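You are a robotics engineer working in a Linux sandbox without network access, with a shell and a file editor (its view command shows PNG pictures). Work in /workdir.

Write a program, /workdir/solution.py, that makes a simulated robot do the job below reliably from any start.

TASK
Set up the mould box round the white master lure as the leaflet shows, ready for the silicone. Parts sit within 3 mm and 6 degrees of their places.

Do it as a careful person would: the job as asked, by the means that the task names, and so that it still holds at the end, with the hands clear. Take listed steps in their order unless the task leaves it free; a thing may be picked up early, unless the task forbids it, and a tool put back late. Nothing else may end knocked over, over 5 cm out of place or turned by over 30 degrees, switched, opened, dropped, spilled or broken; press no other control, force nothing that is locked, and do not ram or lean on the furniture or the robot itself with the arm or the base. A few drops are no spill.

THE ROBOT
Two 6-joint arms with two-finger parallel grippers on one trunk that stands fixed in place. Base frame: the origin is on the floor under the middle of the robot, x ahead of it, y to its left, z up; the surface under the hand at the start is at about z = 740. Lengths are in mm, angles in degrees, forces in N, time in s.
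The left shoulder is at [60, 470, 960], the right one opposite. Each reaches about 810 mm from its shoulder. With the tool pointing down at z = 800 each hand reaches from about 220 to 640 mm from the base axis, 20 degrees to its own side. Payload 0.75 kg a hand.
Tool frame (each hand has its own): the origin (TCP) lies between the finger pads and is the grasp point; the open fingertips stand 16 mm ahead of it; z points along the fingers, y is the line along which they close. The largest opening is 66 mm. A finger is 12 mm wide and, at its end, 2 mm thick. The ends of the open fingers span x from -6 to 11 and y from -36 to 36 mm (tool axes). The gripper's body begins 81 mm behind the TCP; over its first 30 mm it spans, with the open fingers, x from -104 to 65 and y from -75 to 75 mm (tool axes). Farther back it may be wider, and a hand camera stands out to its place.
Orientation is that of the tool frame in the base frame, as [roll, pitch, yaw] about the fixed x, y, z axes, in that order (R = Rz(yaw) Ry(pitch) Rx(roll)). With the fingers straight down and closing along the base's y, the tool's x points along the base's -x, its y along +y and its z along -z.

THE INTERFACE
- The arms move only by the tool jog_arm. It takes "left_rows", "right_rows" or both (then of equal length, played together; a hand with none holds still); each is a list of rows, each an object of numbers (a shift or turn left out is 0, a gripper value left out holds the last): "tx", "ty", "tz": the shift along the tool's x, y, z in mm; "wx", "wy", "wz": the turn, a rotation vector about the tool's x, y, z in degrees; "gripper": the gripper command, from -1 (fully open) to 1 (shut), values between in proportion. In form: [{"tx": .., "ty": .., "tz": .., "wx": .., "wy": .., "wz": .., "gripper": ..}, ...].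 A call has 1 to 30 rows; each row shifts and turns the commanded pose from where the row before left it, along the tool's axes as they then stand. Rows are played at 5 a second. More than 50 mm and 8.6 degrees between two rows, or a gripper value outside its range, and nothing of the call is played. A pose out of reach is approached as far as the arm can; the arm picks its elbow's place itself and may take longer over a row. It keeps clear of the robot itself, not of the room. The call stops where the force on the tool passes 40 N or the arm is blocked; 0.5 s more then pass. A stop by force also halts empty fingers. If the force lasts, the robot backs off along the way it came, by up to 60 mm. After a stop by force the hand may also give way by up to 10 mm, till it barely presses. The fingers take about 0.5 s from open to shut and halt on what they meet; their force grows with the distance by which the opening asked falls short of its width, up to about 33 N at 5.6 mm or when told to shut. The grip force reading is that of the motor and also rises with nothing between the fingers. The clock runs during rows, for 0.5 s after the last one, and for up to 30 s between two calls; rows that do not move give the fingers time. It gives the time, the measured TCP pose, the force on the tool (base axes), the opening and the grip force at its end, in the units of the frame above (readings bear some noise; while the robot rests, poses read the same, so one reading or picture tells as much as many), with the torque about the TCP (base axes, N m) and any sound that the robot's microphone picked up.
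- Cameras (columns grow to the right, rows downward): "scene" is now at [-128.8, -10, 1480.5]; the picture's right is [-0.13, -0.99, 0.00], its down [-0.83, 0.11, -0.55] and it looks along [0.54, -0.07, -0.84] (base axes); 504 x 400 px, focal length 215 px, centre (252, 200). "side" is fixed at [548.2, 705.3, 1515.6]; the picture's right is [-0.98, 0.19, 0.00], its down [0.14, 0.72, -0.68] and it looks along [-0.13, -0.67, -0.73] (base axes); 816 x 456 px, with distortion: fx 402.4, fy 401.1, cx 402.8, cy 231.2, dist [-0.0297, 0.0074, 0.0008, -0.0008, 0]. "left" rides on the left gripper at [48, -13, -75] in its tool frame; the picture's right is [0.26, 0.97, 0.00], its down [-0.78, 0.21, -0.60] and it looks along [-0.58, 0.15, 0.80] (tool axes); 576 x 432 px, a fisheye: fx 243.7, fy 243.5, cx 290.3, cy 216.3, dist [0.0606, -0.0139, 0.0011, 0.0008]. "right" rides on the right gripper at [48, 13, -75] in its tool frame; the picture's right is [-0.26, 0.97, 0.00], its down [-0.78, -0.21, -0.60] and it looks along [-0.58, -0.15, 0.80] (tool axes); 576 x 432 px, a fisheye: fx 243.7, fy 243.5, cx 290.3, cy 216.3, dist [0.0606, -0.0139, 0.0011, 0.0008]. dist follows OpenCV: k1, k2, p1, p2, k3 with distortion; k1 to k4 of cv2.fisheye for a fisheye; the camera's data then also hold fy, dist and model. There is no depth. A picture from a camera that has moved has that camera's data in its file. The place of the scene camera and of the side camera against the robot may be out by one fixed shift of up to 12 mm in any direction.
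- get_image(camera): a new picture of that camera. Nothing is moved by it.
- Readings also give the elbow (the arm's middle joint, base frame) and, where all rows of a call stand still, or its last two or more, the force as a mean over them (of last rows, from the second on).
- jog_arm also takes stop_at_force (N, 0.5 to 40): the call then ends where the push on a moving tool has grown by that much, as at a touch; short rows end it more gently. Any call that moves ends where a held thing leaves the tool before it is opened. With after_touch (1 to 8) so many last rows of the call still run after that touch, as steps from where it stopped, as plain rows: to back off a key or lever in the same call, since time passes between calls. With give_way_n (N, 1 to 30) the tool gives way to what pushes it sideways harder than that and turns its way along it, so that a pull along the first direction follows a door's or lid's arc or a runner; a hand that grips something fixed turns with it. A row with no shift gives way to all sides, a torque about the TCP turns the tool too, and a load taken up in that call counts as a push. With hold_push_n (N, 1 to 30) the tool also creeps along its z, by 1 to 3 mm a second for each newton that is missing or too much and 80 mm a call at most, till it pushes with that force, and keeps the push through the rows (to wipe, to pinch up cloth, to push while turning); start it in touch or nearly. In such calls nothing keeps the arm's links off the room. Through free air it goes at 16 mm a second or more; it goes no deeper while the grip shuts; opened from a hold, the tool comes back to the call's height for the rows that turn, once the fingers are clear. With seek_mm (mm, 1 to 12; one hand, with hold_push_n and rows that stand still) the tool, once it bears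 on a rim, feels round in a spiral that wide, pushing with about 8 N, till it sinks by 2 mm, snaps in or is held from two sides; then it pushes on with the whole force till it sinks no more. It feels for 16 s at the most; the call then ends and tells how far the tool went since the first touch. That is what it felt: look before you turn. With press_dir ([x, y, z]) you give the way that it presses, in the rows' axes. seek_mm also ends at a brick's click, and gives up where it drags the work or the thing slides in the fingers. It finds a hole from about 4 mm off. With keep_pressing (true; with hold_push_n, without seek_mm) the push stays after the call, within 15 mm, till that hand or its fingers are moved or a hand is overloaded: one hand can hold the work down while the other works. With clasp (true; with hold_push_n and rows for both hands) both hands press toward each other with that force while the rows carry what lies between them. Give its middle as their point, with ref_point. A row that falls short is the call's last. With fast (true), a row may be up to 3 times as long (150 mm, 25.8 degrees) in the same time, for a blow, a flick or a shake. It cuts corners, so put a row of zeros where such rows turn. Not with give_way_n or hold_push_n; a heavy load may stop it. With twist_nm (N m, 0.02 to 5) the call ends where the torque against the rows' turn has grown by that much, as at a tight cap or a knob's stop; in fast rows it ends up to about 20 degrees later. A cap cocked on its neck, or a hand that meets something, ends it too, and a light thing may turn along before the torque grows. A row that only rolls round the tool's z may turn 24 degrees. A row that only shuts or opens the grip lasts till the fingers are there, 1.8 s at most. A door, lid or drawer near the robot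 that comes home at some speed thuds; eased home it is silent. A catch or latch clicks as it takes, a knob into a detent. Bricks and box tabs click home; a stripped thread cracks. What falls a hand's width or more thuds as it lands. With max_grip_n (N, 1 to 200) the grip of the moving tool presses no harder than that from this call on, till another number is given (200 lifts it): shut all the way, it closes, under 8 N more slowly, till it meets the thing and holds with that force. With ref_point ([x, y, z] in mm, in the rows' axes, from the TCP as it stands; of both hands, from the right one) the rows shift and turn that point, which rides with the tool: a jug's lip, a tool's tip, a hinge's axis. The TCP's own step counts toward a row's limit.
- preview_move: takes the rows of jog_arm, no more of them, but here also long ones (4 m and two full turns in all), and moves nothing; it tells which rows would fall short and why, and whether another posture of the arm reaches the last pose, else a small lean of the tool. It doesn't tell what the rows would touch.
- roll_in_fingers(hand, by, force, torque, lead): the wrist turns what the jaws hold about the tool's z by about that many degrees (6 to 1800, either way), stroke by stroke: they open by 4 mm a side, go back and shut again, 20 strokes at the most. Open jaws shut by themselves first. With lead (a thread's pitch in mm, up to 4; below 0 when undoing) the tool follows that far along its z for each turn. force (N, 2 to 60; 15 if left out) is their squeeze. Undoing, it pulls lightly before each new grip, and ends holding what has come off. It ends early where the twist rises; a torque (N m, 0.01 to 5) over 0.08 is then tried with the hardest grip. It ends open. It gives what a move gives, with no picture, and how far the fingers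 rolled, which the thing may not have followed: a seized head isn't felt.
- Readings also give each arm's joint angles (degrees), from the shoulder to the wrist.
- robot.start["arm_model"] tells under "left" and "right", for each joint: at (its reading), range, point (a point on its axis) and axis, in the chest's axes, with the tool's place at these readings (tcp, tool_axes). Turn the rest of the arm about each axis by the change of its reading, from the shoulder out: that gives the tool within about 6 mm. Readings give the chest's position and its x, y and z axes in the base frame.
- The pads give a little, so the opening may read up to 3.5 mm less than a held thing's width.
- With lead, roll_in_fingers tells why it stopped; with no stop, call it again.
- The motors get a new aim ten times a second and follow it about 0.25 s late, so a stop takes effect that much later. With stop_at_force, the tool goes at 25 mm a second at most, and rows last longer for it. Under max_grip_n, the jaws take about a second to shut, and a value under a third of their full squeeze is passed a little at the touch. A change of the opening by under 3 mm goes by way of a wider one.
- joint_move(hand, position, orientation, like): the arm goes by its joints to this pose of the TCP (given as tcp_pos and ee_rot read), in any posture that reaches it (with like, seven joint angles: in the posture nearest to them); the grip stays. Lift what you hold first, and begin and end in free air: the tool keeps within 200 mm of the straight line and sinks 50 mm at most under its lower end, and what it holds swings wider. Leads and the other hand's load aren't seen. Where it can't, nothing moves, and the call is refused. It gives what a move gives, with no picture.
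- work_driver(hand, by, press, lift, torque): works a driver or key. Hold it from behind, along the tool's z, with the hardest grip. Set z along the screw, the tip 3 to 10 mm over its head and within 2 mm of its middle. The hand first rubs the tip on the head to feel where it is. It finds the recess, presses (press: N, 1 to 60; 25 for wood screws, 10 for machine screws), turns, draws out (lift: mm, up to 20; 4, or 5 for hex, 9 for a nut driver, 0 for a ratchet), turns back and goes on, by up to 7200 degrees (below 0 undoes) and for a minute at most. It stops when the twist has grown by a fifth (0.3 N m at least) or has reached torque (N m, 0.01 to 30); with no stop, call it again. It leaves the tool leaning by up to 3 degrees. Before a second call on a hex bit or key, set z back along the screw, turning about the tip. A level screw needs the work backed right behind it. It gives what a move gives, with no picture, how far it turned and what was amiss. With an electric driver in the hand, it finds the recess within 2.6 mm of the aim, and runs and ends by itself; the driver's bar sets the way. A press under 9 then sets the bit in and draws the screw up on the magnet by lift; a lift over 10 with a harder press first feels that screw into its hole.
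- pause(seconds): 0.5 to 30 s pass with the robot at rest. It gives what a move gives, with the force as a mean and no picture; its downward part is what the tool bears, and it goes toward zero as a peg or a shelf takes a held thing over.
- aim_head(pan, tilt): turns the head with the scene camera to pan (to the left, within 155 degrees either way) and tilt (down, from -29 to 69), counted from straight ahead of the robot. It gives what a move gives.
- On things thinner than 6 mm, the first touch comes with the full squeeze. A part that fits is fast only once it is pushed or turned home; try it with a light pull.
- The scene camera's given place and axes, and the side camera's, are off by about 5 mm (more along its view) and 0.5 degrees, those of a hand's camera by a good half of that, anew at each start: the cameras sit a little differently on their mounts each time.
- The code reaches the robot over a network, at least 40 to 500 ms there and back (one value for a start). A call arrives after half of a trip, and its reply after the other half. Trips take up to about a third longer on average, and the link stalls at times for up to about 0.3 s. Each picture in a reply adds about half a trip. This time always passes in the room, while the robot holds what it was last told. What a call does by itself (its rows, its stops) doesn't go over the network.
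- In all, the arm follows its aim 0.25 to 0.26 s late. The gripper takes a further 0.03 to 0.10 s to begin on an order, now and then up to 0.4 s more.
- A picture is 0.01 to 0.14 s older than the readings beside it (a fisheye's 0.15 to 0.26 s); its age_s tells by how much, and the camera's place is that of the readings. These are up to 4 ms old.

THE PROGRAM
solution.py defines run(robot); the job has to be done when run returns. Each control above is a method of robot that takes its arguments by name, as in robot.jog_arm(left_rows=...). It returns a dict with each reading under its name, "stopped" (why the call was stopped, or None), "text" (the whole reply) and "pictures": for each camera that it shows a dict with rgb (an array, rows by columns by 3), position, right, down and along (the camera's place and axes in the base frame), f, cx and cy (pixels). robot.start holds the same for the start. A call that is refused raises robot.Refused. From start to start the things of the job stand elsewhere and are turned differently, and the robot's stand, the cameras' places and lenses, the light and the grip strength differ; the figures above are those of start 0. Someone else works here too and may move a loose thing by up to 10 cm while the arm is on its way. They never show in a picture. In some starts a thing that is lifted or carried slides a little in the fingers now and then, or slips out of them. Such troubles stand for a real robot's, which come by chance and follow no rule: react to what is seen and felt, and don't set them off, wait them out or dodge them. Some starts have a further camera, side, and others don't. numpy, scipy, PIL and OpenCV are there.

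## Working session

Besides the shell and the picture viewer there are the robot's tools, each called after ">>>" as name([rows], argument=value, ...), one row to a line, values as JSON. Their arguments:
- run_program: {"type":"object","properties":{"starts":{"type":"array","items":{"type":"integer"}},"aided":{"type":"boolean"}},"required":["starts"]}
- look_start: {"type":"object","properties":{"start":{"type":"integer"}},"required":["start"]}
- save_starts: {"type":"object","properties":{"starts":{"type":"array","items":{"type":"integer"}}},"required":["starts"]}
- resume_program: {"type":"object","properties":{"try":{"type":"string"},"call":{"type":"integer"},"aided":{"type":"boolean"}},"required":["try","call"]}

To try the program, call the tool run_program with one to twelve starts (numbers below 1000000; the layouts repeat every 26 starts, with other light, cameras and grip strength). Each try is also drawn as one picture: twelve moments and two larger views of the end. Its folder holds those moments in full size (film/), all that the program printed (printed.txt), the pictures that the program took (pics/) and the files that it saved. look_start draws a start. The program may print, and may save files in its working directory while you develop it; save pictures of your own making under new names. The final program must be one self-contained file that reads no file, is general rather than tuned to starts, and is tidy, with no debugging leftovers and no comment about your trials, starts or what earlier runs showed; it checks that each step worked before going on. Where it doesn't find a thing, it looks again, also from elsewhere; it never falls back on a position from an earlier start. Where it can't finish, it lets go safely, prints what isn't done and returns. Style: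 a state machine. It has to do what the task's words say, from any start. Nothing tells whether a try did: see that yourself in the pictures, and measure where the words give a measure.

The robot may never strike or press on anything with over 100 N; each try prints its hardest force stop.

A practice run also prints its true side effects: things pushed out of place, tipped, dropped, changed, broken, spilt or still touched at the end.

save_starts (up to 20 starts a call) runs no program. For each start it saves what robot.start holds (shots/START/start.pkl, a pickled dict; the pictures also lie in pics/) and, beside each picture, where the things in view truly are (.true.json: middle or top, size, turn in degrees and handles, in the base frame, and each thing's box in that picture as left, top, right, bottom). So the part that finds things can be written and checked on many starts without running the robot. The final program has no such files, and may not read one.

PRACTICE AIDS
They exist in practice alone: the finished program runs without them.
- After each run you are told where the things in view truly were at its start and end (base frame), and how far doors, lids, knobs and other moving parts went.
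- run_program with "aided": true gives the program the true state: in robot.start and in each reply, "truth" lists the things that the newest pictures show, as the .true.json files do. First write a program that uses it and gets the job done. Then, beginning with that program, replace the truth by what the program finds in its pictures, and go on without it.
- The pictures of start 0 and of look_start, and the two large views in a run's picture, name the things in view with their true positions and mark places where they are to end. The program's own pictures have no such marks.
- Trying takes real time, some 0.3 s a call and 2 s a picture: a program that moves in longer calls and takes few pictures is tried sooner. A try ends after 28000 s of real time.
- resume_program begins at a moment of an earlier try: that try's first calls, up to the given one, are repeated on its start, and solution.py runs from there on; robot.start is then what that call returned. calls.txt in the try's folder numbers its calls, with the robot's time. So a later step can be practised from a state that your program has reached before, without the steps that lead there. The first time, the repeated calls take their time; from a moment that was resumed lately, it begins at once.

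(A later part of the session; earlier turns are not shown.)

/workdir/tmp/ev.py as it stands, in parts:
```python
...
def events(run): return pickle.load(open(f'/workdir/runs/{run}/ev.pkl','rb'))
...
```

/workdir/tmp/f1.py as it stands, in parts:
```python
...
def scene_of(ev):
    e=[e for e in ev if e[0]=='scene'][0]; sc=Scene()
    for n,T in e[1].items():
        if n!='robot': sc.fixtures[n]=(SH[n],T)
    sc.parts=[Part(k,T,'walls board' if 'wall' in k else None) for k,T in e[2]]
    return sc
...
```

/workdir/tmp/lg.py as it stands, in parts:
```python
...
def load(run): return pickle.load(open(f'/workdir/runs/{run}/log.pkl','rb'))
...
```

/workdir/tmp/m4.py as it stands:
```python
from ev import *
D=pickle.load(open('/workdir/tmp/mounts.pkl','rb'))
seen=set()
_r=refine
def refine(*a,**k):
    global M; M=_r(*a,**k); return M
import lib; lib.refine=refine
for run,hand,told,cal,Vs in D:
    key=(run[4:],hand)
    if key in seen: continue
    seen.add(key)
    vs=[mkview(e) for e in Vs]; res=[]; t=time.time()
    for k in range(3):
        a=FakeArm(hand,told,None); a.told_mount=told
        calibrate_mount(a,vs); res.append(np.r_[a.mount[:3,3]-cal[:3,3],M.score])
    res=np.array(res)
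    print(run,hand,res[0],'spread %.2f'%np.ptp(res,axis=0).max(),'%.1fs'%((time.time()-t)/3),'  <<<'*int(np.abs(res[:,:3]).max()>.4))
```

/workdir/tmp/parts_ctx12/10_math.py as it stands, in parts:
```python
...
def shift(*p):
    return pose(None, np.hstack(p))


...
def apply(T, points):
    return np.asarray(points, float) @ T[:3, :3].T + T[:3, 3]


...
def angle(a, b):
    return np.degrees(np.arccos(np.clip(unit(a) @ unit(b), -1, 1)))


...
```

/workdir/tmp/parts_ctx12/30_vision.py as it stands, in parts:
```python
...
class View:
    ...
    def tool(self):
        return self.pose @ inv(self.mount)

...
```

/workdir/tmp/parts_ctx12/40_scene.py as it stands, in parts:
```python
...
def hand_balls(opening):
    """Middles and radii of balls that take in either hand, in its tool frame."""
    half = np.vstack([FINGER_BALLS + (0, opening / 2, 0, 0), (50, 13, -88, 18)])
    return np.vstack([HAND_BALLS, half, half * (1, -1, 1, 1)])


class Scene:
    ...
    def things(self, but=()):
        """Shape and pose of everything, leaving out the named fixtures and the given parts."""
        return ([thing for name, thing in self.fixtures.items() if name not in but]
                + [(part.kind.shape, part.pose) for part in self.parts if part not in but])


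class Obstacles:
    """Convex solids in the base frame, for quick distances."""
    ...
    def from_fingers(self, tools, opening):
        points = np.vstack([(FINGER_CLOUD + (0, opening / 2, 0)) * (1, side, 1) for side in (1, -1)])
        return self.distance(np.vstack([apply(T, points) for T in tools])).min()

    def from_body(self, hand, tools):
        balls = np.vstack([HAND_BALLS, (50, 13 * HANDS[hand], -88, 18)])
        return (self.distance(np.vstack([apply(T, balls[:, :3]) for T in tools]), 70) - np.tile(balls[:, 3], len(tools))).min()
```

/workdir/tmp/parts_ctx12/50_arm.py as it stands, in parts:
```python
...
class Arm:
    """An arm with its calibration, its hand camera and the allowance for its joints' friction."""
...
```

```bash
cd /workdir; grep -n "short wall" runs/021_start60/log.txt | head -20; awk '/CHOOSE short wall/{c++} c>=1' runs/021_start60/log.txt | grep -v "feed\|look p" | cut -c1-220 | head -60; tail -8 runs/021_start60/log.txt | cut -c1-250; cat tmp/f1.py tmp/c2.py; cat parts/40_scene.py
```

```text
8:  88.2 c41    short wall [ 438 -308  777] t0; short wall [ 437 -418  777] t0; long wall [ 503 -363  777] t0; long wall [ 568 -363  777] t0; bed [330 -24 747] t0; lure [430 308 758] t1; wedge [374 174 758] t5; peg [487 225 759] t0; peg [457 128 750] t0; peg [355 385 758] t2; peg [380 120 750] t0; post [ 407 -464  780] t0; post [599 -56 771] t0; post [ 574 -227  771] t0; post [ 480 -512  750] t90;
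242: 961.2 c558 CHOOSE short wall [ 436.9 -418.3  777.0] -> [103.0   0.0] r tilt40 o21[-16   0  10]  PASS cpu 137
264:1067.9 c614 CHECK short wall CHOOSE p172 0.89/85 TRUE [-0.0  0.7  0.3] t0
266:1086.3 c620 CHOOSE short wall [589.8 -43.1 764.9] -> [103.0   0.0] r tilt40 o21[-16   0  10]  PASS cpu 147
288:1202.6 c677 CHECK short wall CHOOSE p183 0.92/108 TRUE [0.7 0.8 0.2] t0
290:1225.2 c684 CHOOSE short wall [596.0 -67.2 765.0] -> [103.0   0.0] r tilt40 o21[-16   0  10]  PASS cpu 158
312:1335.1 c739 CHECK short wall CHOOSE p194 0.87/80 TRUE [1.2 1.2 0.2] t0
314:1353.2 c745 CHOOSE short wall [ 638.6 -165.6  765.0] -> [103.0   0.0] r tilt40 o21[-16   0  10]  PASS cpu 169
336:1469.8 c802 CHECK short wall CHOOSE p205 0.93/84 TRUE [-0.0  1.3  0.3] t0
338:1479.3 c807 CHOOSE short wall [587.8 -75.7 764.9] -> [103.0   0.0] r tilt40 o21[-16   0  10]  PASS cpu 180
360:1588.6 c862 CHECK short wall CHOOSE p216 0.87/84 TRUE [ 0.3  0.6 -0.0] t0
362:1605.0 c868 CHOOSE short wall [ 631.5 -138.0  765.3] -> [103.0   0.0] r tilt40 o21[-16   0  10]  PASS cpu 193
384:1712.5 c923 CHECK short wall CHOOSE p227 0.88/84 TRUE [1.0 1.1 0.3] t0
386:1728.3 c928 CHOOSE short wall [580.8 -48.5 765.0] -> [103.0   0.0] r tilt40 o21[-16   0  10]  PASS cpu 204
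 961.2 c558 CHOOSE short wall [ 436.9 -418.3  777.0] -> [103.0   0.0] r tilt40 o21[-16   0  10]  PASS cpu 137
 968.7 c561 APPROACH GRASP p164 0.90/91 [ 436.9 -418.6  776.7] [438.0, -418.0, 777.0]
 979.1 c570 GRASP p166 hold [-0.5 -0.1 -0.9  0.2 -0.3  0.1] 0.84/52 0.94,0.91, o3.8 F 33.0
 984.8 c571 CARRY HAND_OVER r tilt27 o19[-16   0   9] [394.3 -90.3 951.6] l tilt-48 o19[ 0  0 10]
 989.4 c573 HAND_OVER SETBACK there is no clear way for the arm p167
 997.2 c578 RECOVER CARRY p167
1003.4 c580 CARRY HAND_OVER r tilt25 o19[-15   0   9] [389.2  31.4 866.6] l tilt-44 o19[ 0  0 10]
1007.4 c582 HAND_OVER SETBACK there is no clear way for the arm p168
1015.3 c587 RECOVER CARRY p168
1021.0 c589 CARRY HAND_OVER r tilt32 o19[-15   0   9] [362.6  55.2 864.9] l tilt-36 o19[ 0  0 10]
1024.9 c591 HAND_OVER SETBACK there is no clear way for the arm p169
1032.8 c596 RECOVER CARRY p169
1039.1 c598 CARRY HAND_OVER r tilt-9 o19[-16   0   9] [360.5 -50.3 903.7] l tilt-56 o19[ 0  0 10]
1043.9 c600 HAND_OVER SETBACK there is no clear way for the arm p170
1051.7 c605 RECOVER CARRY p170
1060.1 c607 CARRY SET_DOWN r tilt39 o15[-15   0   9] [589.2 -42.9 765.0] 
1067.9 c613 SET_DOWN CHECK p171
1067.9 c614 CHECK short wall CHOOSE p172 0.89/85 TRUE [-0.0  0.7  0.3] t0
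1086.3 c620 INSPECT CHOOSE p174
1086.3 c620 CHOOSE short wall [589.8 -43.1 764.9] -> [103.0   0.0] r tilt40 o21[-16   0  10]  PASS cpu 147
1101.9 c624 APPROACH GRASP p175 0.93/85 [589.4 -43.5 764.8] [590.0, -43.0, 765.0]
1113.0 c633 GRASP p177 hold [-2.9  0.1 -2.1 -0.1 -0.4  0.1] 0.84/54 0.89,0.88, o3.8 F 32.8
1117.8 c634 CARRY HAND_OVER r tilt39 o19[-17   0   6] [441.6 -12.0 945.9] l tilt-47 o19[ 0  0 10]
1122.0 c636 HAND_OVER SETBACK there is no clear way for the arm p178
1129.6 c641 RECOVER CARRY p178
1136.0 c643 CARRY HAND_OVER r tilt7 o19[-17   0   7] [401.3 -47.2 887.4] l tilt-52 o19[ 0  0 10]
1141.0 c645 HAND_OVER SETBACK there is no clear way for the arm p179
1148.8 c650 RECOVER CARRY p179
1155.7 c652 CARRY HAND_OVER r tilt-25 o19[-16   0   7] [362.5 -82.5 964.9] l tilt-60 o19[ 0  0 10]
1160.3 c654 HAND_OVER SETBACK there is no clear way for the arm p180
1168.0 c659 RECOVER CARRY p180
1174.1 c661 CARRY HAND_OVER r tilt37 o19[-17   0   7] [430.6 -91.0 973.6] l tilt-63 o19[ 0  0 10]
1178.6 c663 HAND_OVER SETBACK there is no clear way for the arm p181
1186.3 c668 RECOVER CARRY p181
1195.0 c670 CARRY SET_DOWN r tilt39 o15[-16   0   7] [595.1 -68.0 765.0] 
1202.6 c676 SET_DOWN CHECK p182
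1202.6 c677 CHECK short wall CHOOSE p183 0.92/108 TRUE [0.7 0.8 0.2] t0
1225.2 c684 INSPECT CHOOSE p185
1225.2 c684 CHOOSE short wall [596.0 -67.2 765.0] -> [103.0   0.0] r tilt40 o21[-16   0  10]  PASS cpu 158
1234.3 c686 APPROACH GRASP p186 0.91/85 [596.0 -67.9 764.8] [597.0, -67.0, 765.0]
1245.1 c695 GRASP p188 hold [-2.5  0.1 -1.8 -0.1 -0.7  0.1] 0.88/54 0.93,0.97, o3.8 F 32.7
1250.9 c696 CARRY HAND_OVER r tilt60 o19[-17   0   7] [477.3 -10.8 976.5] l tilt-50 o19[ 0  0 10]
1255.2 c698 HAND_OVER SETBACK there is no clear way for the arm p189
1262.9 c703 RECOVER CARRY p189
1269.2 c705 CARRY HAND_OVER r tilt34 o19[-17   0   7] [333.5 -29.9 869.5] l tilt-25 o19[ 0  0 10]
1273.9 c707 HAND_OVER SETBACK there is no clear way for the arm p190
1282.1 c712 RECOVER CARRY p190
1288.4 c714 CARRY HAND_OVER r tilt28 o19[-17   0   7] [336.1  14.3 882.8] l tilt-43 o19[ 0  0 10]
1292.3 c716 HAND_OVER SETBACK there is no clear way for the arm p191
1300.3 c721 RECOVER CARRY p191
1306.0 c723 CARRY HAND_OVER r tilt27 o19[-16   0   7] [361.8 -65.0 961.9] l tilt-51 o19[ 0  0 10]
1310.3 c725 HAND_OVER SETBACK there is no clear way for the arm p192
1318.4 c730 RECOVER CARRY p192
1327.0 c732 CARRY SET_DOWN r tilt39 o15[-16   0   7] [ 638.3 -166.7  765.0] 
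1335.1 c738 SET_DOWN CHECK p193
1335.1 c739 CHECK short wall CHOOSE p194 0.87/80 TRUE [1.2 1.2 0.2] t0
1353.2 c745 INSPECT CHOOSE p196
1353.2 c745 CHOOSE short wall [ 638.6 -165.6  765.0] -> [103.0   0.0] r tilt40 o21[-16   0  10]  PASS cpu 169
1367.7 c749 APPROACH GRASP p197 0.90/86 [ 638.4 -165.7  764.9] [640.0, -165.0, 765.0]
1378.8 c758 GRASP p199 hold [ 1.0  0.2 -0.2 -0.1 -0.2  0.2] 0.92/56 0.93,1.00, o3.8 F 33.7
1795.2 c960 CARRY HAND_OVER r tilt39 o19[-16   0  12] [453.6  38.4 865.2] l tilt-37 o19[ 0  0 10]
1795.2 c961     look p235 hold [-10.9   0.0  11.3  -0.3  55.4   0.4] 0.75/53 0.85,0.82, o3.8
1799.2 c962 HAND_OVER SETBACK there is no clear way for the arm p235
1807.2 c967 RECOVER CARRY p235
1813.3 c969 CARRY HAND_OVER r tilt-21 o19[-16   0  12] [429.0 -91.2 979.6] l tilt-62 o19[ 0  0 10]
1813.3 c970     look p236 hold [-10.3   0.5  11.3  -1.5  55.8  -1.1] 0.88/52 0.92,0.94, o3.8
1818.3 c971 HAND_OVER SETBACK there is no clear way for the arm p236
1828.5 c975 FINISH DONE p236
from ev import *
def scene_of(ev):
    e=[e for e in ev if e[0]=='scene'][0]; sc=Scene()
    for n,T in e[1].items():
        if n!='robot': sc.fixtures[n]=(SH[n],T)
    sc.parts=[Part(k,T,'walls board' if 'wall' in k else None) for k,T in e[2]]
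    return sc
class A(FakeArm): pass
if __name__=='__main__':
    ev=events('020_start27'); V=views_of(ev); sc=scene_of(ev)
    sc.parts=[p for p in sc.parts if p.kind.wall]
    kind=KINDS['post']
    for ns in ((143,),(144,),(151,),(203,),(148,149,150),(191,192,193),range(13,19)):
        vs=[mkview(V[n]) for n in ns]; t=time.time()
        f=[m for m in find_parts(sc,kind,vs,4,(False,)) if norm(m.pose[:2,3]-(386,-256))<30]
        print(ns,[('%.2f/%d'%(m.score,m.count),m.pose[:3,3].round(1),'roll %.0f'%np.degrees(np.arctan2(m.pose[2,0],m.pose[2,1])%(np.pi/2)),'pitch %.0f'%angle(m.pose[:3,2],Z)) for m in f],'%.1fs'%(time.time()-t))
import pickle,sys,numpy as np
np.set_printoptions(suppress=True,linewidth=200,precision=1)
ev=pickle.load(open('/workdir/runs/%s/ev.pkl'%sys.argv[1],'rb')); a,b=map(int,sys.argv[2:4]); h=sys.argv[4]
for e in ev:
    if e[0]=='call' and a<=e[1]<=b:
        r=e[4]
        if h+'_tcp_pos' in r: print(e[1],e[2][:5],r['clock'],r[h+'_tcp_pos'],'q',np.delete(r[h+'_joint angles'],2),'o',r[h+'_opening'],'F',r[h+'_wrist_force'],(r['stopped'] or '')[:30])
# ---------------------------------------------------------------- kinds of part and how they are gripped

RISE = 45.
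Pinch = collections.namedtuple('Pinch', 'at facings width cost tilts', defaults=[55])


class Kind:
    """A kind of part.

    rims: the heights over its seat at which it passes an edge; pinches: where and how it may be gripped;
    skews, rolls: the angles by which the fingers may be askew to it, about the vertical and about its length;
    drop: the height from which it may be left to settle; pitch: the angle at which it is fed in, one corner first;
    blind: the cost of a grip that shows the camera no end of it; swing: the angle by which it readily turns between the fingers.
    """

    def __init__(self, name, shape, rims, symmetries, pinches, skews=(), rolls=(), drop=0, pitch=0, blind=0, swing=1.5):
        self.name, self.shape, self.rims, self.wall = name, shape, rims, 'wall' in name
        self.drop, self.pitch, self.swing = drop, pitch, swing
        self.skews, self.rolls = ([0] + [sign * a for a in angles for sign in (1, -1)] for angles in (skews, rolls))
        self.rise = max(RISE, rims[0] + 14)
        self.symmetries = np.array([pose(R) for R in symmetries])
        self.faces = np.r_[np.eye(3), -np.eye(3)] if len(shape.skin) else shape.solids[0].planes[:, :3]
        cloud = np.vstack([shape.corners, shape.creases[::2, :3], shape.skin[::20, :3]])
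        chosen = [0]
        while len(chosen) < 60:
            chosen.append(norm(cloud[:, None] - cloud[chosen], axis=2).min(1).argmax())
        self.cloud = cloud[chosen]
        choices = [(pinch, facing, tilt) for pinch in pinches for facing in pinch.facings
                   for tilt in range(-pinch.tilts, pinch.tilts + 1, 5)]
        self.grips = np.array([pose(facing @ ry(tilt) @ DOWN, pinch.at) @ shift(-TIP) for pinch, facing, tilt in choices])
        self.widths = np.array([pinch.width for pinch, _, _ in choices])
        sights = np.array([apply(inv(grip), self.cloud) for grip in self.grips]) - CAMERA_AT
        aside = np.degrees(np.arctan2(sights[..., 0], sights[..., 2])).max(1)
        self.grip_costs = np.array([pinch.cost for pinch, _, _ in choices]) + blind * ramp(aside, 4, 14)

    def levelled(self, R):
        """The attitude nearest to R in which the part rests on level ground."""
        return turn_onto(min(self.faces @ R.T, key=lambda face: face[2]), -Z) @ R


def turns(count):
    return [rz(360 * i / count) for i in range(count)]


def wall_pinches(along_top, lying):
    """Grips on a wall's top edge, and across its face for when it lies flat."""
    return ([Pinch((x, 0, z), turns(1), 4.6, abs(x) / 60 + (z - 10) / 10) for x in along_top for z in (10, 15)]
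            + [Pinch((x, y, 0), [rx(90) @ R for R in turns(2)], 50, 6 - y, tilts) for x in lying for y, tilts in ((1.5, 10), (0, 35))])


ACROSS, ALONG, SKEWS = turns(2), turns(4)[1::2], (15, 30, 45)
BELLY_UP = [R @ ry(2) @ rx(180) @ ry(-2) for R in ACROSS]
KINDS = {kind.name: kind for kind in (
    Kind('bed', BED, [RECESS_DEPTH], turns(1), [Pinch((x, 0, -1), ACROSS, 58, abs(x) / 15) for x in (0, 15, -15, 35, -35)],
         rolls=(5, 10), drop=3),
    Kind('lure', LURE, [7], turns(1),
         [Pinch((x, y, z), facings, width, abs(x + 18) / 12) for z, facings in ((-4, ACROSS), (4, BELLY_UP))
          for x, y, width in ((-12, 0, 36), (-25, 0, 37), (4, -.5, 34), (-50, -1.5, 30))], skews=SKEWS, drop=6, blind=1),
    Kind('wedge', WEDGE, [POCKET_DEPTH], turns(1), [Pinch((2, 0, 0), ACROSS, 17, 0), Pinch((0, 0, 0), ALONG, 28, 0)], skews=SKEWS[:2]),
    Kind('peg', PEG, [HOLE_DEPTH], turns(24), [Pinch((x, 0, z), turns(1), 8.3, abs(x) / 4 + (z - 2) / 2, 75) for x, z in ((0, 2), (1.5, 2), (-1.5, 2), (0, 5))]
         + [Pinch((0, 0, -2), [rx(180)], 8.3, 1)]),
    Kind('post', POST, [SOCKET_DEPTH + BED_RISE, SOCKET_DEPTH], turns(4) + [R @ rx(180) for R in turns(4)],
         [Pinch((0, 0, z), turns(1), 19.7, cost, 90) for z, cost in ((13, 0), (19, .3), (3, .8))] + [Pinch((0, 0, 0), [rx(90)], 62, 6, 90)],
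         skews=SKEWS, rolls=SKEWS, swing=5),
    Kind('long wall', LONG_WALL, [62 - SOCKET_DEPTH, BED_RISE], turns(2), wall_pinches((-75, -60, -45, -20, 0, 20, 45), (0, 35, -35)),
         skews=SKEWS[:1], rolls=(4, 8), pitch=3.8, blind=3),
    Kind('short wall', SHORT_WALL, [62 - SOCKET_DEPTH, BED_RISE], turns(2), wall_pinches((0, 8, -8, 16, -16), (0, 14, -14)),
         skews=SKEWS[:1], pitch=12))}


class Part:
    """A part with its pose, the fixture that it moves with, the place that it has been put in, and whether it has tumbled."""

    def __init__(self, kind, T, on=None, tumbled=False):
        self.kind, self.pose, self.on, self.place, self.tumbled = KINDS[kind], T, on, None, tumbled or T[2, 2] < .5


class Place:
    """Where a part belongs, in the frame of the plate or of the bed."""

    def __init__(self, kind, on, at, yaws=(0,)):
        self.kind, self.on, self.poses, self.part = KINDS[kind], on, [pose(rz(yaw), at) for yaw in yaws], None

    def outward(self, base):
        return unit(base[:3, :2] @ self.poses[0][:2, 3])


def places_in_order():
    """The leaflet's steps after the plate, each a list of places."""
    return [[Place('bed', 'plate', (0, 0, PLATE_TOP - RECESS_DEPTH + 8), (0, 180))],
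            [Place('lure', 'bed', (-9.5, 2, BED_TOP + LURE_RISE))],
            [Place('wedge', 'bed', (83.9, 0, BED_TOP - POCKET_DEPTH + 9.5))],
            [Place('peg', 'bed', (x, y, BED_TOP - HOLE_DEPTH + 10.5)) for x, y in HOLES],
            [Place('post', 'plate', (x, y, PLATE_TOP - SOCKET_DEPTH + 31)) for x, y in SOCKETS],
            [Place('long wall', 'plate', (0, y, PLATE_TOP + 25)) for y in (32, -32)],
            [Place('short wall', 'plate', (x, 0, PLATE_TOP + 25), (90,)) for x in (103, -103)]]


# ---------------------------------------------------------------- the table and what is in the way on it

def finger_cloud():
    points = np.vstack([polyhedron(solid.points, 5 if i == 0 else 12)[:, :3] for i, solid in enumerate(FINGERS[1].solids)])
    return np.vstack([FINGERS[1].solids[0].points, points[np.unique((points / 5).round(), axis=0, return_index=True)[1]]])


FINGER_CLOUD = finger_cloud()
HAND_BALLS = np.array([(x, y, -96, 16) for x in (-16, 16) for y in np.linspace(-62, 62, 7)]
                      + [(x, y, z, 18) for x, z in ((-88, -108), (-74, -122)) for y in (-8, 8)]
                      + [(-45, 0, -122, 24), (0, 0, -130, 42), (0, 0, -170, 42), (0, 0, -205, 46)], float)
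FINGER_BALLS = np.array([(4, 1, 12, 6), (3.5, 2.5, 3, 8), (2.5, 5, -9, 10.5), (1, 9, -24, 15), (0, 14, -42, 21), (0, 18, -64, 25)])
GUARD_BALLS = np.array([(0, 0, -40, 72), (-90, 0, -125, 38), (0, 0, -200, 46)], float)
LEAFLET_HALF, LEAFLET_LENGTH, LEAFLET_LEAN = 208., 290., 25.
LEAFLET = Shape([Solid([(x, y, z) for y in (-LEAFLET_HALF, LEAFLET_HALF)
                        for x, _, z in (0 * X, 220 * X, ry(LEAFLET_LEAN) @ Z * LEAFLET_LENGTH)])],
                [apply_to_creases(pose(ry(LEAFLET_LEAN - 90)), rim(rectangle(LEAFLET_LENGTH / 2, LEAFLET_HALF, (LEAFLET_LENGTH / 2, 0)), 0, Z, 6))])
TABLE_WIDTH, TABLE_CORNER = 1200., 180.
TABLE_OUTLINE = np.array([(0, 0), (560, 0), (560, TABLE_WIDTH), *circle(TABLE_CORNER, (TABLE_CORNER, TABLE_WIDTH - TABLE_CORNER), 24)[6:13]])
ROOM = Shape([Solid([(x * (1 + (x == 560)), y, z) for x, y in TABLE_OUTLINE for z in (-60, 0)]), block((-600, 1200), (-100, 0), (-60, 900))],
             [edge[None] for edge in rim(TABLE_OUTLINE, 0, Z, 8) if edge[0] < 559])
ROBOT = Shape([block((-600, 135), (-700, 700), (0, 865))])


def from_robot(tools):
    """How far the hand stays outside the zone that the robot keeps free round its own stand."""
    x, _, z = np.moveaxis(tools[..., :3, :3] @ GUARD_BALLS[:, :3].T + tools[..., :3, 3:], -2, 0)
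    return (np.hypot(np.maximum(x - 160, 0), np.maximum(z - 850, 0)) - GUARD_BALLS[:, 3]).min(-1)


def hand_balls(opening):
    """Middles and radii of balls that take in either hand, in its tool frame."""
    half = np.vstack([FINGER_BALLS + (0, opening / 2, 0, 0), (50, 13, -88, 18)])
    return np.vstack([HAND_BALLS, half, half * (1, -1, 1, 1)])


class Scene:
    """What is known to stand where."""

    def __init__(self):
        self.fixtures = {'robot': (ROBOT, np.eye(4))}
        self.parts, self.dropped = [], set()
        self.steps = places_in_order()

    @property
    def places(self):
        return sum(self.steps, [])

    def next_places(self):
        """The empty places of the first step that is not done."""
        return next(filter(None, ([place for place in places if not place.part] for places in self.steps)), [])

    def parts_of(self, kind):
        return [part for part in self.parts if part.kind is kind]

    def pose_of(self, fixture):
        return self.fixtures[fixture][1]

    def move(self, fixture, T):
        """Takes a fixture to a new pose, with the parts on it."""
        shape, old = self.fixtures[fixture]
        self.fixtures[fixture] = shape, T
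        for part in self.parts:
            if part.on == fixture:
                part.pose = T @ inv(old) @ part.pose

    def base_of(self, place):
        return self.pose_of('plate') if place.on == 'plate' else self.parts_of(KINDS['bed'])[0].pose

    def seats(self, place):
        return [self.base_of(place) @ T for T in place.poses]

    def assembly(self):
        """The plate and the upper edges of what is seated in it, as one shape, and the parts that went into that."""
        parts = [part for part in self.parts if part.place and part.place.on == 'plate']
        solids, creases = list(PLATE.solids), [PLATE.creases]
        for part in parts:
            T = inv(self.pose_of('plate')) @ part.pose
            edges = apply_to_creases(T, part.kind.shape.creases)
            solids += [Solid(apply(T, solid.points)) for solid in part.kind.shape.solids]
            creases.append(edges[edges[:, 2] > edges[:, 2].max() - 1])
        return Shape(solids, creases), parts

    def things(self, but=()):
        """Shape and pose of everything, leaving out the named fixtures and the given parts."""
        return ([thing for name, thing in self.fixtures.items() if name not in but]
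                + [(part.kind.shape, part.pose) for part in self.parts if part not in but])


class Obstacles:
    """Convex solids in the base frame, for quick distances."""

    def __init__(self, things):
        solids = [(solid, T, shape.berth) for shape, T in things for solid in shape.solids]
        self.planes = [solid.planes @ inv(T) - (0, 0, 0, berth) for solid, T, berth in solids]
        corners = [np.vstack([apply(T, solid.points) + side * berth for side in (1, -1)]) for solid, T, berth in solids]
        self.low, self.high = np.array([c.min(0) for c in corners]), np.array([c.max(0) for c in corners])

    def distance(self, points, within=25.):
        """Each point's distance from the nearest solid, up to a limit."""
        found = np.full(len(points), within)
        for i in np.flatnonzero(((points.min(0) - within < self.high) & (points.max(0) + within > self.low)).all(1)):
            outside = np.maximum(self.low[i] - points, points - self.high[i]).max(1)
            near = outside < found
            if near.any():
                d = (points[near] @ self.planes[i][:, :3].T + self.planes[i][:, 3]).max(1)
                found[near] = np.minimum(found[near], np.maximum(d, outside[near]))
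        return found

    def floor(self, points):
        """The height of the highest surface at each point's x and y."""
        found = np.zeros(len(points))
        for planes, low, high in zip(self.planes, self.low, self.high):
            inside = np.flatnonzero(((points[:, :2] > low[:2]) & (points[:, :2] < high[:2])).all(1))
            if len(inside):
                up = planes[:, 2] > -1e-3
                z = -(points[inside, :2] @ planes[:, :2].T + planes[:, 3]) / np.where(up, np.maximum(planes[:, 2], 1e-3), planes[:, 2])
                top = z[:, up].min(1)
                found[inside] = np.maximum(found[inside], top * (top > z[:, ~up].max(1)))
        return found

    def from_fingers(self, tools, opening):
        points = np.vstack([(FINGER_CLOUD + (0, opening / 2, 0)) * (1, side, 1) for side in (1, -1)])
        return self.distance(np.vstack([apply(T, points) for T in tools])).min()

    def from_body(self, hand, tools):
        balls = np.vstack([HAND_BALLS, (50, 13 * HANDS[hand], -88, 18)])
        return (self.distance(np.vstack([apply(T, balls[:, :3]) for T in tools]), 70) - np.tile(balls[:, 3], len(tools))).min()
```

```bash
cd /workdir && sed -n 1,14p runs/021_start60/log.txt | cut -c1-260; python3 tmp/c2.py 021_start60 555 580 left;  python3 tmp/c2.py 021_start60 555 580 right; python3 tmp/c2.py 021_start60 966 990 right; sed -n 95,169p parts/10_math.py; grep -n "LEFT\| l tilt" runs/021_start60/log.txt | cut -c1-150 | head -14
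```

```text
  88.2 c41 SURVEY p17 28 sightings [ 0.4 -0.0  0.0 -1.5  0.2  1.5  0.0 -1.2  1.3  0.1  0.0 -0.0 -0.4  0.1  0.2  0.2 -0.1 -0.3 -1.2  0.9 -1.8  0.0  1.2  0.8  0.1  0.3  0.0 -0.1 -0.0  0.2] real 237 2
  88.2 c41    robot [0.0 0.0 0.0] 0.0
  88.2 c41    plate [471.8 -34.4 751.2] 86.4
  88.2 c41    parts board [418.9 275.3 749.0] 1.5
  88.2 c41    walls board [ 452.6 -363.2  749.0] -0.2
  88.2 c41    room [ 246.2 -645.6  740.0] -0.1
  88.2 c41    leaflet [677.5 -16.4 740.0] -3.3
  88.2 c41    short wall [ 438 -308  777] t0; short wall [ 437 -418  777] t0; long wall [ 503 -363  777] t0; long wall [ 568 -363  777] t0; bed [330 -24 747] t0; lure [430 308 758] t1; wedge [374 174 758] t5; peg [487 225 759] t0; peg [457 128 750] t0; peg [35
  88.2 c41 CHOOSE bed [330.2 -24.3 747.3] -> [0.0 0.0] r tilt10 o66[ 0  0 -1]   cpu 51
 123.5 c43 APPROACH CHOOSE p18 0.16/252 [341.5 -47.6 746.8] [335.0, -103.0, 748.0]
 123.5 c43 CHOOSE bed [341.5 -47.6 746.8] -> [0.0 0.0] r tilt9 o66[ 0  0 -1]   cpu 54
 128.4 c45 APPROACH CHOOSE p19 0.11/328 [341.5 -47.6 746.8] [336.0, -117.0, 748.0]
 147.9 c52 SEARCH CHOOSE p22
 147.9 c52 CHOOSE bed [ 335.7 -116.6  748.2] -> [0.0 0.0] r tilt-10 o66[ 0  0 -1]   cpu 62
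556 jog_a 959.3 [302.2, 471.7, 966.6] q [ -0.1 -16.6 125.7  -0.4  74.5   0.4] o 65.5 F [0.0, 0.0, 1.0] 
557 jog_a 961.2 [302.2, 471.7, 966.6] q [ -0.1 -16.6 125.7  -0.4  74.5   0.4] o 65.5 F [0.2, -0.4, 0.7] 
559 jog_a 967.1 [302.2, 471.7, 966.6] q [ -0.1 -16.6 125.7  -0.4  74.5   0.4] o 65.5 F [-0.7, -1.4, 0.4] 
560 jog_a 968.7 [302.2, 471.7, 966.6] q [ -0.1 -16.6 125.7  -0.4  74.5   0.4] o 65.5 F [0.2, 0.1, 0.4] 
562 jog_a 970.9 [302.2, 471.7, 966.6] q [ -0.1 -16.6 125.7  -0.4  74.5   0.4] o 65.5 F [-0.1, 1.3, -0.3] 
563 jog_a 972.1 [302.2, 471.7, 966.6] q [ -0.1 -16.6 125.7  -0.4  74.5   0.4] o 65.5 F [0.7, 0.1, 0.3] 
564 jog_a 973.4 [302.2, 471.7, 966.6] q [ -0.1 -16.6 125.7  -0.4  74.5   0.4] o 65.5 F [-0.1, 0.0, -0.2] 
565 jog_a 974.5 [302.2, 471.7, 966.6] q [ -0.1 -16.6 125.7  -0.4  74.5   0.4] o 65.5 F [0.2, 0.6, 0.5] 
566 jog_a 975.5 [302.2, 471.7, 966.6] q [ -0.1 -16.6 125.7  -0.4  74.5   0.4] o 65.5 F [0.5, 0.5, 0.0] 
568 jog_a 977.2 [302.2, 471.7, 966.6] q [ -0.1 -16.6 125.7  -0.4  74.5   0.4] o 65.5 F [-0.7, 0.1, 0.7] 
569 jog_a 979.1 [302.2, 471.7, 966.6] q [ -0.1 -16.6 125.7  -0.4  74.5   0.4] o 65.5 F [-0.1, 0.7, -0.5] 
571 jog_a 984.8 [302.2, 471.7, 966.6] q [ -0.1 -16.6 125.7  -0.4  74.5   0.4] o 65.5 F [0.2, 0.2, -0.3] 
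573 jog_a 989.4 [402.3, 43.8, 997.0] q [37.5 21.8 85.6 52.2 55.4 63.1] o 65.5 F [-8.1, 7.5, -0.6] 
574 jog_a 991.3 [408.3, 76.3, 1034.1] q [33.6 16.9 86.1 51.1 60.5 63.4] o 65.5 F [11.1, -8.4, 0.6] 
575 jog_a 993.6 [408.9, 156.6, 1031.9] q [24.   9.7 96.7 52.9 65.3 54. ] o 65.5 F [9.8, -5.5, 0.2] 
576 jog_a 994.9 [408.6, 156.8, 1031.8] q [24.   9.7 96.8 52.9 65.3 54. ] o 65.5 F [9.3, -4.7, -0.1] 
577 jog_a 996.1 [408.4, 156.9, 1031.8] q [24.   9.7 96.8 52.9 65.3 54. ] o 65.5 F [9.2, -4.3, -0.3] 
578 joint 997.2 [408.3, 156.9, 1031.9] q [24.   9.6 96.9 52.9 65.3 54. ] o 65.5 F [8.0, -3.8, -0.2] 
579 jog_a 1000.9 [306.1, 469.5, 963.5] q [  0.1 -15.1 125.    0.1  74.4   0.1] o 65.5 F [8.7, -0.6, 0.4] 
580 jog_a 1003.4 [305.5, 469.4, 963.3] q [  0.1 -15.1 125.1   0.1  74.5   0.1] o 65.5 F [8.0, -0.1, -0.6] 
556 jog_a 959.3 [436.4, -88.5, 808.7] q [ 45.3  45.7  67.5   0.1  65.7 -39.2] o 15.0 F [-2.5, -3.6, 2.0] 
557 jog_a 961.2 [436.3, -87.8, 857.1] q [ 45.4  41.4  65.8   0.1  70.9 -39.2] o 15.0 F [-0.5, -0.5, -5.6] 
559 jog_a 967.1 [441.4, -444.5, 848.9] q [ -15.4   23.5  110.9   44.4   64.1 -128.8] o 15.0 F [1.6, -0.8, 3.4] 
560 jog_a 968.7 [441.3, -444.6, 847.5] q [ -15.4   23.5  111.1   44.5   63.8 -128.8] o 66.0 F [-1.4, 0.0, 2.0] 
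562 jog_a 970.9 [441.0, -444.6, 847.2] q [ -15.4   23.6  111.1   44.5   63.8 -128.9] o 20.6 F [0.8, -0.6, 1.5] 
563 jog_a 972.1 [441.6, -444.8, 832.3] q [ -15.4   25.7  111.2   45.2   62.3 -130.7] o 20.6 F [-4.2, 0.4, 2.8] 
564 jog_a 973.4 [440.7, -444.8, 818.5] q [ -15.4   27.8  111.2   45.6   61.2 -131.9] o 20.6 F [-2.0, -0.3, 3.1] 
565 jog_a 974.5 [439.9, -443.9, 806.3] q [ -15.3   29.6  111.1   46.2   60.2 -133.7] o 20.6 F [-4.2, 0.3, 2.9] 
566 jog_a 975.5 [439.9, -444.1, 800.8] q [ -15.3   30.5  111.1   46.6   59.7 -134.3] o 20.6 F [-4.7, 0.3, 3.6] 
568 jog_a 977.2 [440.1, -444.1, 800.5] q [ -15.3   30.5  111.1   46.6   59.7 -134.3] o 3.8 F [-6.8, 1.6, 4.0] 
569 jog_a 979.1 [438.2, -443.6, 842.2] q [ -15.2   24.6  110.6   43.8   64.6 -129. ] o 3.8 F [-0.2, 0.6, -7.0] 
571 jog_a 984.8 [375.6, -91.2, 974.9] q [ 59.1  18.9  84.6 -24.7  65.5   6.9] o 3.8 F [2.5, 4.2, -3.6] 
573 jog_a 989.4 [375.5, -90.2, 976.8] q [ 59.1  18.7  84.5 -24.8  65.4   6.9] o 3.8 F [3.3, 3.2, -1.9] 
574 jog_a 991.3 [375.6, -90.0, 977.5] q [ 59.2  18.6  84.5 -24.8  65.4   6.9] o 3.8 F [2.9, 4.1, -2.1] 
575 jog_a 993.6 [375.4, -89.8, 978.3] q [ 59.2  18.6  84.5 -24.8  65.4   6.9] o 3.8 F [2.4, 3.8, -2.2] 
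576 jog_a 994.9 [375.4, -89.7, 978.7] q [ 59.2  18.5  84.5 -24.8  65.4   6.9] o 3.8 F [2.2, 4.0, -1.7] 
577 jog_a 996.1 [374.8, -90.2, 978.6] q [ 59.2  18.5  84.4 -24.6  65.5   6.9] o 3.8 F [-1.3, -2.5, -1.2] 
578 joint 997.2 [374.9, -89.8, 977.0] q [ 59.2  18.7  84.4 -24.6  65.5   6.9] o 3.8 F [0.3, 0.6, 2.6] 
579 jog_a 1000.9 [374.6, -90.3, 975.4] q [ 59.2  18.8  84.6 -24.6  65.5   6.9] o 3.8 F [-0.4, 0.4, 2.0] 
580 jog_a 1003.4 [368.5, 30.0, 890.2] q [ 65.7  45.4  55.4 -23.6  70.7  20.3] o 3.8 F [-6.0, -15.4, -1.8] 
966 jog_a 1806.3 [429.4, 38.5, 888.5] q [ 63.4  46.5  58.9 -38.1  56.3  28.3] o 3.8 F [-1.6, -5.1, -2.2] 
967 joint 1807.2 [428.5, 38.2, 884.1] q [ 63.4  46.8  58.9 -37.7  56.3  28.1] o 3.8 F [-0.3, -1.0, 3.1] 
968 jog_a 1810.4 [428.4, 37.7, 881.8] q [ 63.4  47.   58.9 -37.8  56.3  28.1] o 3.8 F [-1.3, -2.1, 1.5] 
969 jog_a 1813.3 [415.8, -86.1, 1006.8] q [ 54.6  30.3  58.8 -19.9  86.2 -20.6] o 3.8 F [2.0, 3.6, -4.1] 
971 jog_a 1818.3 [416.0, -86.3, 1009.0] q [ 54.6  30.1  58.6 -19.9  86.3 -20.6] o 3.8 F [2.8, 5.0, -2.7] 
972 jog_a 1819.6 [416.1, -86.4, 1009.6] q [ 54.6  30.1  58.6 -19.9  86.3 -20.6] o 3.8 F [3.5, 5.1, -3.1] 
973 jog_a 1823.5 [416.0, -86.4, 1010.7] q [ 54.6  30.   58.6 -19.9  86.3 -20.6] o 3.8 F [2.5, 4.3, -1.4] 
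974 jog_a 1824.8 [415.5, -87.7, 1006.4] q [ 54.5  30.   59.4 -19.9  86.  -20.5] o 3.8 F [4.2, 5.3, 1.7] 
975 jog_a 1828.5 [296.8, -469.9, 955.3] q [  0.2 -15.4 127.1  -0.2  74.    0.3] o 3.8 F [8.1, 0.5, 0.6] 

def ramp(x, low, high):
    return np.clip((x - low) / (high - low), 0, 1)


def turn_onto(a, b):
    """The least rotation that takes direction a to direction b."""
    return rot(unit(np.cross(a, b)) * angle(a, b))


# ---------------------------------------------------------------- the arms' kinematics

HANDS = {'left': -1, 'right': 1}
DOWN = np.diag([-1., 1, -1])
UPPER_ARM, ELBOW_BEND, FOREARM, WRIST_TO_TCP = 305.85, 11.225, 300., 199.75


def shoulder(hand):
    return np.array([60., -470. * HANDS[hand], 960.])


def links(hand, q):
    """The tool's pose, each joint's axis, and a point on each axis."""
    s, base = HANDS[hand], shoulder(hand)
    waist = rz(s * q[0])
    fore = waist @ ry(q[1] + q[2])
    rolled = fore @ rz(s * q[3])
    R = rolled @ ry(q[4]) @ rz(s * q[5])
    elbow = base + waist @ ry(q[1] + ELBOW_BEND)[:, 2] * UPPER_ARM
    wrist = elbow + fore[:, 2] * FOREARM
    axes = np.array([s * Z, waist[:, 1], waist[:, 1], s * fore[:, 2], rolled[:, 1], s * R[:, 2]])
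    return pose(R, wrist + R[:, 2] * WRIST_TO_TCP), axes, np.array([base, base, elbow, wrist, wrist, wrist])


def forward(hand, q):
    return links(hand, q)[0]


def inverse(hand, T):
    """Joint angles for one tool pose or a stack of them; the elbow is straight where a pose is out of reach."""
    s = HANDS[hand]
    w = T[..., :3, 3] - T[..., :3, 2] * WRIST_TO_TCP - shoulder(hand)
    c = np.clip(((w * w).sum(-1) - UPPER_ARM ** 2 - FOREARM ** 2) / (2 * UPPER_ARM * FOREARM), -1, 1)
    bend, waist = np.arccos(c), np.arctan2(w[..., 1], w[..., 0])
    lean = (np.arctan2(np.hypot(w[..., 0], w[..., 1]), w[..., 2])
            - np.arctan2(FOREARM * np.sin(bend), UPPER_ARM + FOREARM * c))
    across = np.stack([-np.sin(waist), np.cos(waist), 0 * waist], -1)
    fore = np.stack([np.cos(waist) * np.sin(lean + bend), np.sin(waist) * np.sin(lean + bend), np.cos(lean + bend)], -1)
    M = np.stack([np.cross(across, fore), across, fore], -2) @ T[..., :3, :3]
    q = np.stack([s * waist, lean, bend, s * np.arctan2(M[..., 1, 2], M[..., 0, 2]),
                  np.arccos(np.clip(M[..., 2, 2], -1, 1)), s * np.arctan2(M[..., 2, 1], -M[..., 2, 0])], -1)
    return np.degrees(q) + (0, -ELBOW_BEND, ELBOW_BEND, 0, 0, 0)


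def strain(q, slack=0.):
    """How awkward postures are; infinite beyond the joints' ranges, at full stretch or with a straight wrist."""
    waist, lean, elbow, roll, pitch, spin = np.moveaxis(q, -1, 0)
    fold = 110 + 8 * np.cos(np.radians(spin))
    room = np.min([115 - np.abs(waist), 68.8 - lean, elbow - 23, 150 - elbow, 125 - np.abs(roll), pitch - 18, fold - pitch,
                   166 - np.abs(spin)], 0)
    cost = (np.maximum([(48 - elbow) / 18, (40 - pitch) / 18, (lean - 64) / 3], 0) ** 2).sum(0) + .3 * (spin / 170) ** 4
    return np.where(room + slack > 0, cost, np.inf)


def gravity_load(hand, q):
    """The torque (N m) that the arm's own weight puts on each joint."""
    T, axes, points = links(hand, q)
    masses = ((1, .8, .3 * points[1] + .7 * points[2]), (2, .75, .4 * points[2] + .6 * points[3]),
              (5, .75, apply(T, (-20, 0, -100))))
    load = np.zeros(6)
    for last, mass, at in masses:
        load[:last + 1] += (np.cross(at - points, -9.81e-3 * mass * Z) * axes).sum(1)[:last + 1]
    return load


26: 192.2 c76 CHOOSE lure [429.6 308.0 758.3] -> [-9.5  2.0] l tilt15 o53[-25   0  -4]   cpu 64
48: 280.6 c130 CHOOSE wedge [373.7 174.2 758.4] -> [83.9  0.0] l tilt5 o33[2 0 0] SPOT [279.7   5.0 749.5]  cpu 71
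51: 305.8 c143 CARRY SET_DOWN l tilt0 o27[2 0 0] [279.7   5.0 749.5] 
65: 356.5 c175 CHOOSE peg [354.9 384.6 758.4] -> [ 66.2 -19.0] l tilt-29 o24[0 0 2]   cpu 79
87: 455.9 c230 CHOOSE peg [457.3 128.5 750.4] -> [-79.0  19.0] l tilt15 o24[0 0 2]   cpu 85
98: 497.9 c257 CHOOSE peg [487.3 225.4 759.4] -> [-79.0 -19.0] l tilt5 o24[0 0 2]   cpu 87
245: 984.8 c571 CARRY HAND_OVER r tilt27 o19[-16   0   9] [394.3 -90.3 951.6] l tilt-48 o19[ 0  0 10]
249:1003.4 c580 CARRY HAND_OVER r tilt25 o19[-15   0   9] [389.2  31.4 866.6] l tilt-44 o19[ 0  0 10]
253:1021.0 c589 CARRY HAND_OVER r tilt32 o19[-15   0   9] [362.6  55.2 864.9] l tilt-36 o19[ 0  0 10]
257:1039.1 c598 CARRY HAND_OVER r tilt-9 o19[-16   0   9] [360.5 -50.3 903.7] l tilt-56 o19[ 0  0 10]
269:1117.8 c634 CARRY HAND_OVER r tilt39 o19[-17   0   6] [441.6 -12.0 945.9] l tilt-47 o19[ 0  0 10]
273:1136.0 c643 CARRY HAND_OVER r tilt7 o19[-17   0   7] [401.3 -47.2 887.4] l tilt-52 o19[ 0  0 10]
277:1155.7 c652 CARRY HAND_OVER r tilt-25 o19[-16   0   7] [362.5 -82.5 964.9] l tilt-60 o19[ 0  0 10]
281:1174.1 c661 CARRY HAND_OVER r tilt37 o19[-17   0   7] [430.6 -91.0 973.6] l tilt-63 o19[ 0  0 10]
```

```bash
cd /workdir && sed -n 125,147p parts/20_shapes.py; cat > tmp/h7.py <<'E'
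from f1 import *
st=pickle.load(open('/workdir/shots/8/start.pkl','rb'))
class R: start=st
ev=events('021_start60'); sc=scene_of(ev); vals=[e for e in ev if e[0]=='scene'][0][3]
L,Rr=Arm(R,'left'),Arm(R,'right'); L.errors,Rr.errors=vals[:15],vals[15:30]
L.joints=np.array([37.5,21.8,85.6,52.2,55.4,63.1]); Rr.joints=np.array([59.1,18.7,84.5,-24.8,65.4,6.9]); Rr.opening=3.8; L.opening=66
print(L.tool[:3,3],Rr.tool[:3,3],angle(L.tool[:3,2],Rr.tool[:3,2]),angle(L.tool[:3,0],Rr.tool[:3,0]))
hover=shift(0,-80,0)@L.tool
for name,th in zip(('body','f1','f2'),Rr.things()):
    o=Obstacles([th])
    for T,l in ((L.tool,'far'),(hover,'hover'),(hover@shift(0,0,20),'+20'),(hover@shift(0,0,45),'at')):
        print(name,l,'body %.1f'%o.from_body('left',[T]),'fingers66 %.1f'%o.from_fingers([T],66),'fingers19 %.1f'%o.from_fingers([T],19))
for T in (L.tool,hover,hover@shift(0,0,20),hover@shift(0,0,45)):
    a,b=hand_balls(19),hand_balls(4)
    print((cdist(apply(T,a[:,:3]),apply(Rr.tool,b[:,:3]))-a[:,3:]-b[:,3]).min())
E
python3 tmp/h7.py
```

```text
    """One finger, with the inner face of its tip at y = 0."""
    blade = [(-1.2, 0, 16), (9, 0, 16), (-1.2, 1.5, 16), (9.4, 1.5, 16),
             (-27, 7, -57.5), (20, 5.4, -39.5), (21, 24.5, -41.5), (-8, 28, -59.5), (20, 7.5, -59.5)]
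    knuckle = [(x, y, z) for x, z in circle(10.5, (17.5, -51), 12) for y in (7, 28.5)]
    root = list(itertools.product((-22, 19.5), (7.3, 29), (-57.5, -82)))
    return [Solid(np.array(points) * (1, side, 1)) for points in (blade, knuckle, root)]


FINGERS = {side: Shape(finger_solids(side)) for side in (1, -1)}
TIP, CAMERA_AT = np.array([4., 0, 16]), np.array([48.2, 12.8, -74.5])
HAND_BODY = Shape([block((-32, 32), (-78, 78), (-112, -80)), block((-106, 0), (-26, 26), (-140, -90)),
                   block((-46, 46), (-46, 46), (-300, -100)), block((32, 68), (-31, 31), (-106, -70))])


def at_tip(d):
    """A step about the point between the fingertips, in the tool's axes."""
    return shift(TIP) @ step(d) @ shift(-TIP)


def finger_poses(tool, opening):
    return [(FINGERS[side], tool @ shift(0, side * opening / 2, 0)) for side in (1, -1)]


[399.51  43.1  993.33] [377.45 -91.17 980.23] 54.891750823155974 54.889125379537944
body far body 24.0 fingers66 25.0 fingers19 25.0
body hover body -20.0 fingers66 23.4 fingers19 23.5
body +20 body -12.0 fingers66 25.0 fingers19 25.0
body at body -5.0 fingers66 25.0 fingers19 25.0
f1 far body 24.0 fingers66 25.0 fingers19 25.0
f1 hover body 24.0 fingers66 25.0 fingers19 25.0
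f1 +20 body 24.0 fingers66 25.0 fingers19 20.5
f1 at body 15.0 fingers66 25.0 fingers19 11.2
f2 far body 24.0 fingers66 25.0 fingers19 25.0
f2 hover body 24.0 fingers66 25.0 fingers19 25.0
f2 +20 body 24.0 fingers66 25.0 fingers19 20.5
f2 at body 15.0 fingers66 25.0 fingers19 8.4
52.58044231646278
-15.41773487265231
-10.737443161638161
9.071118283333554
```

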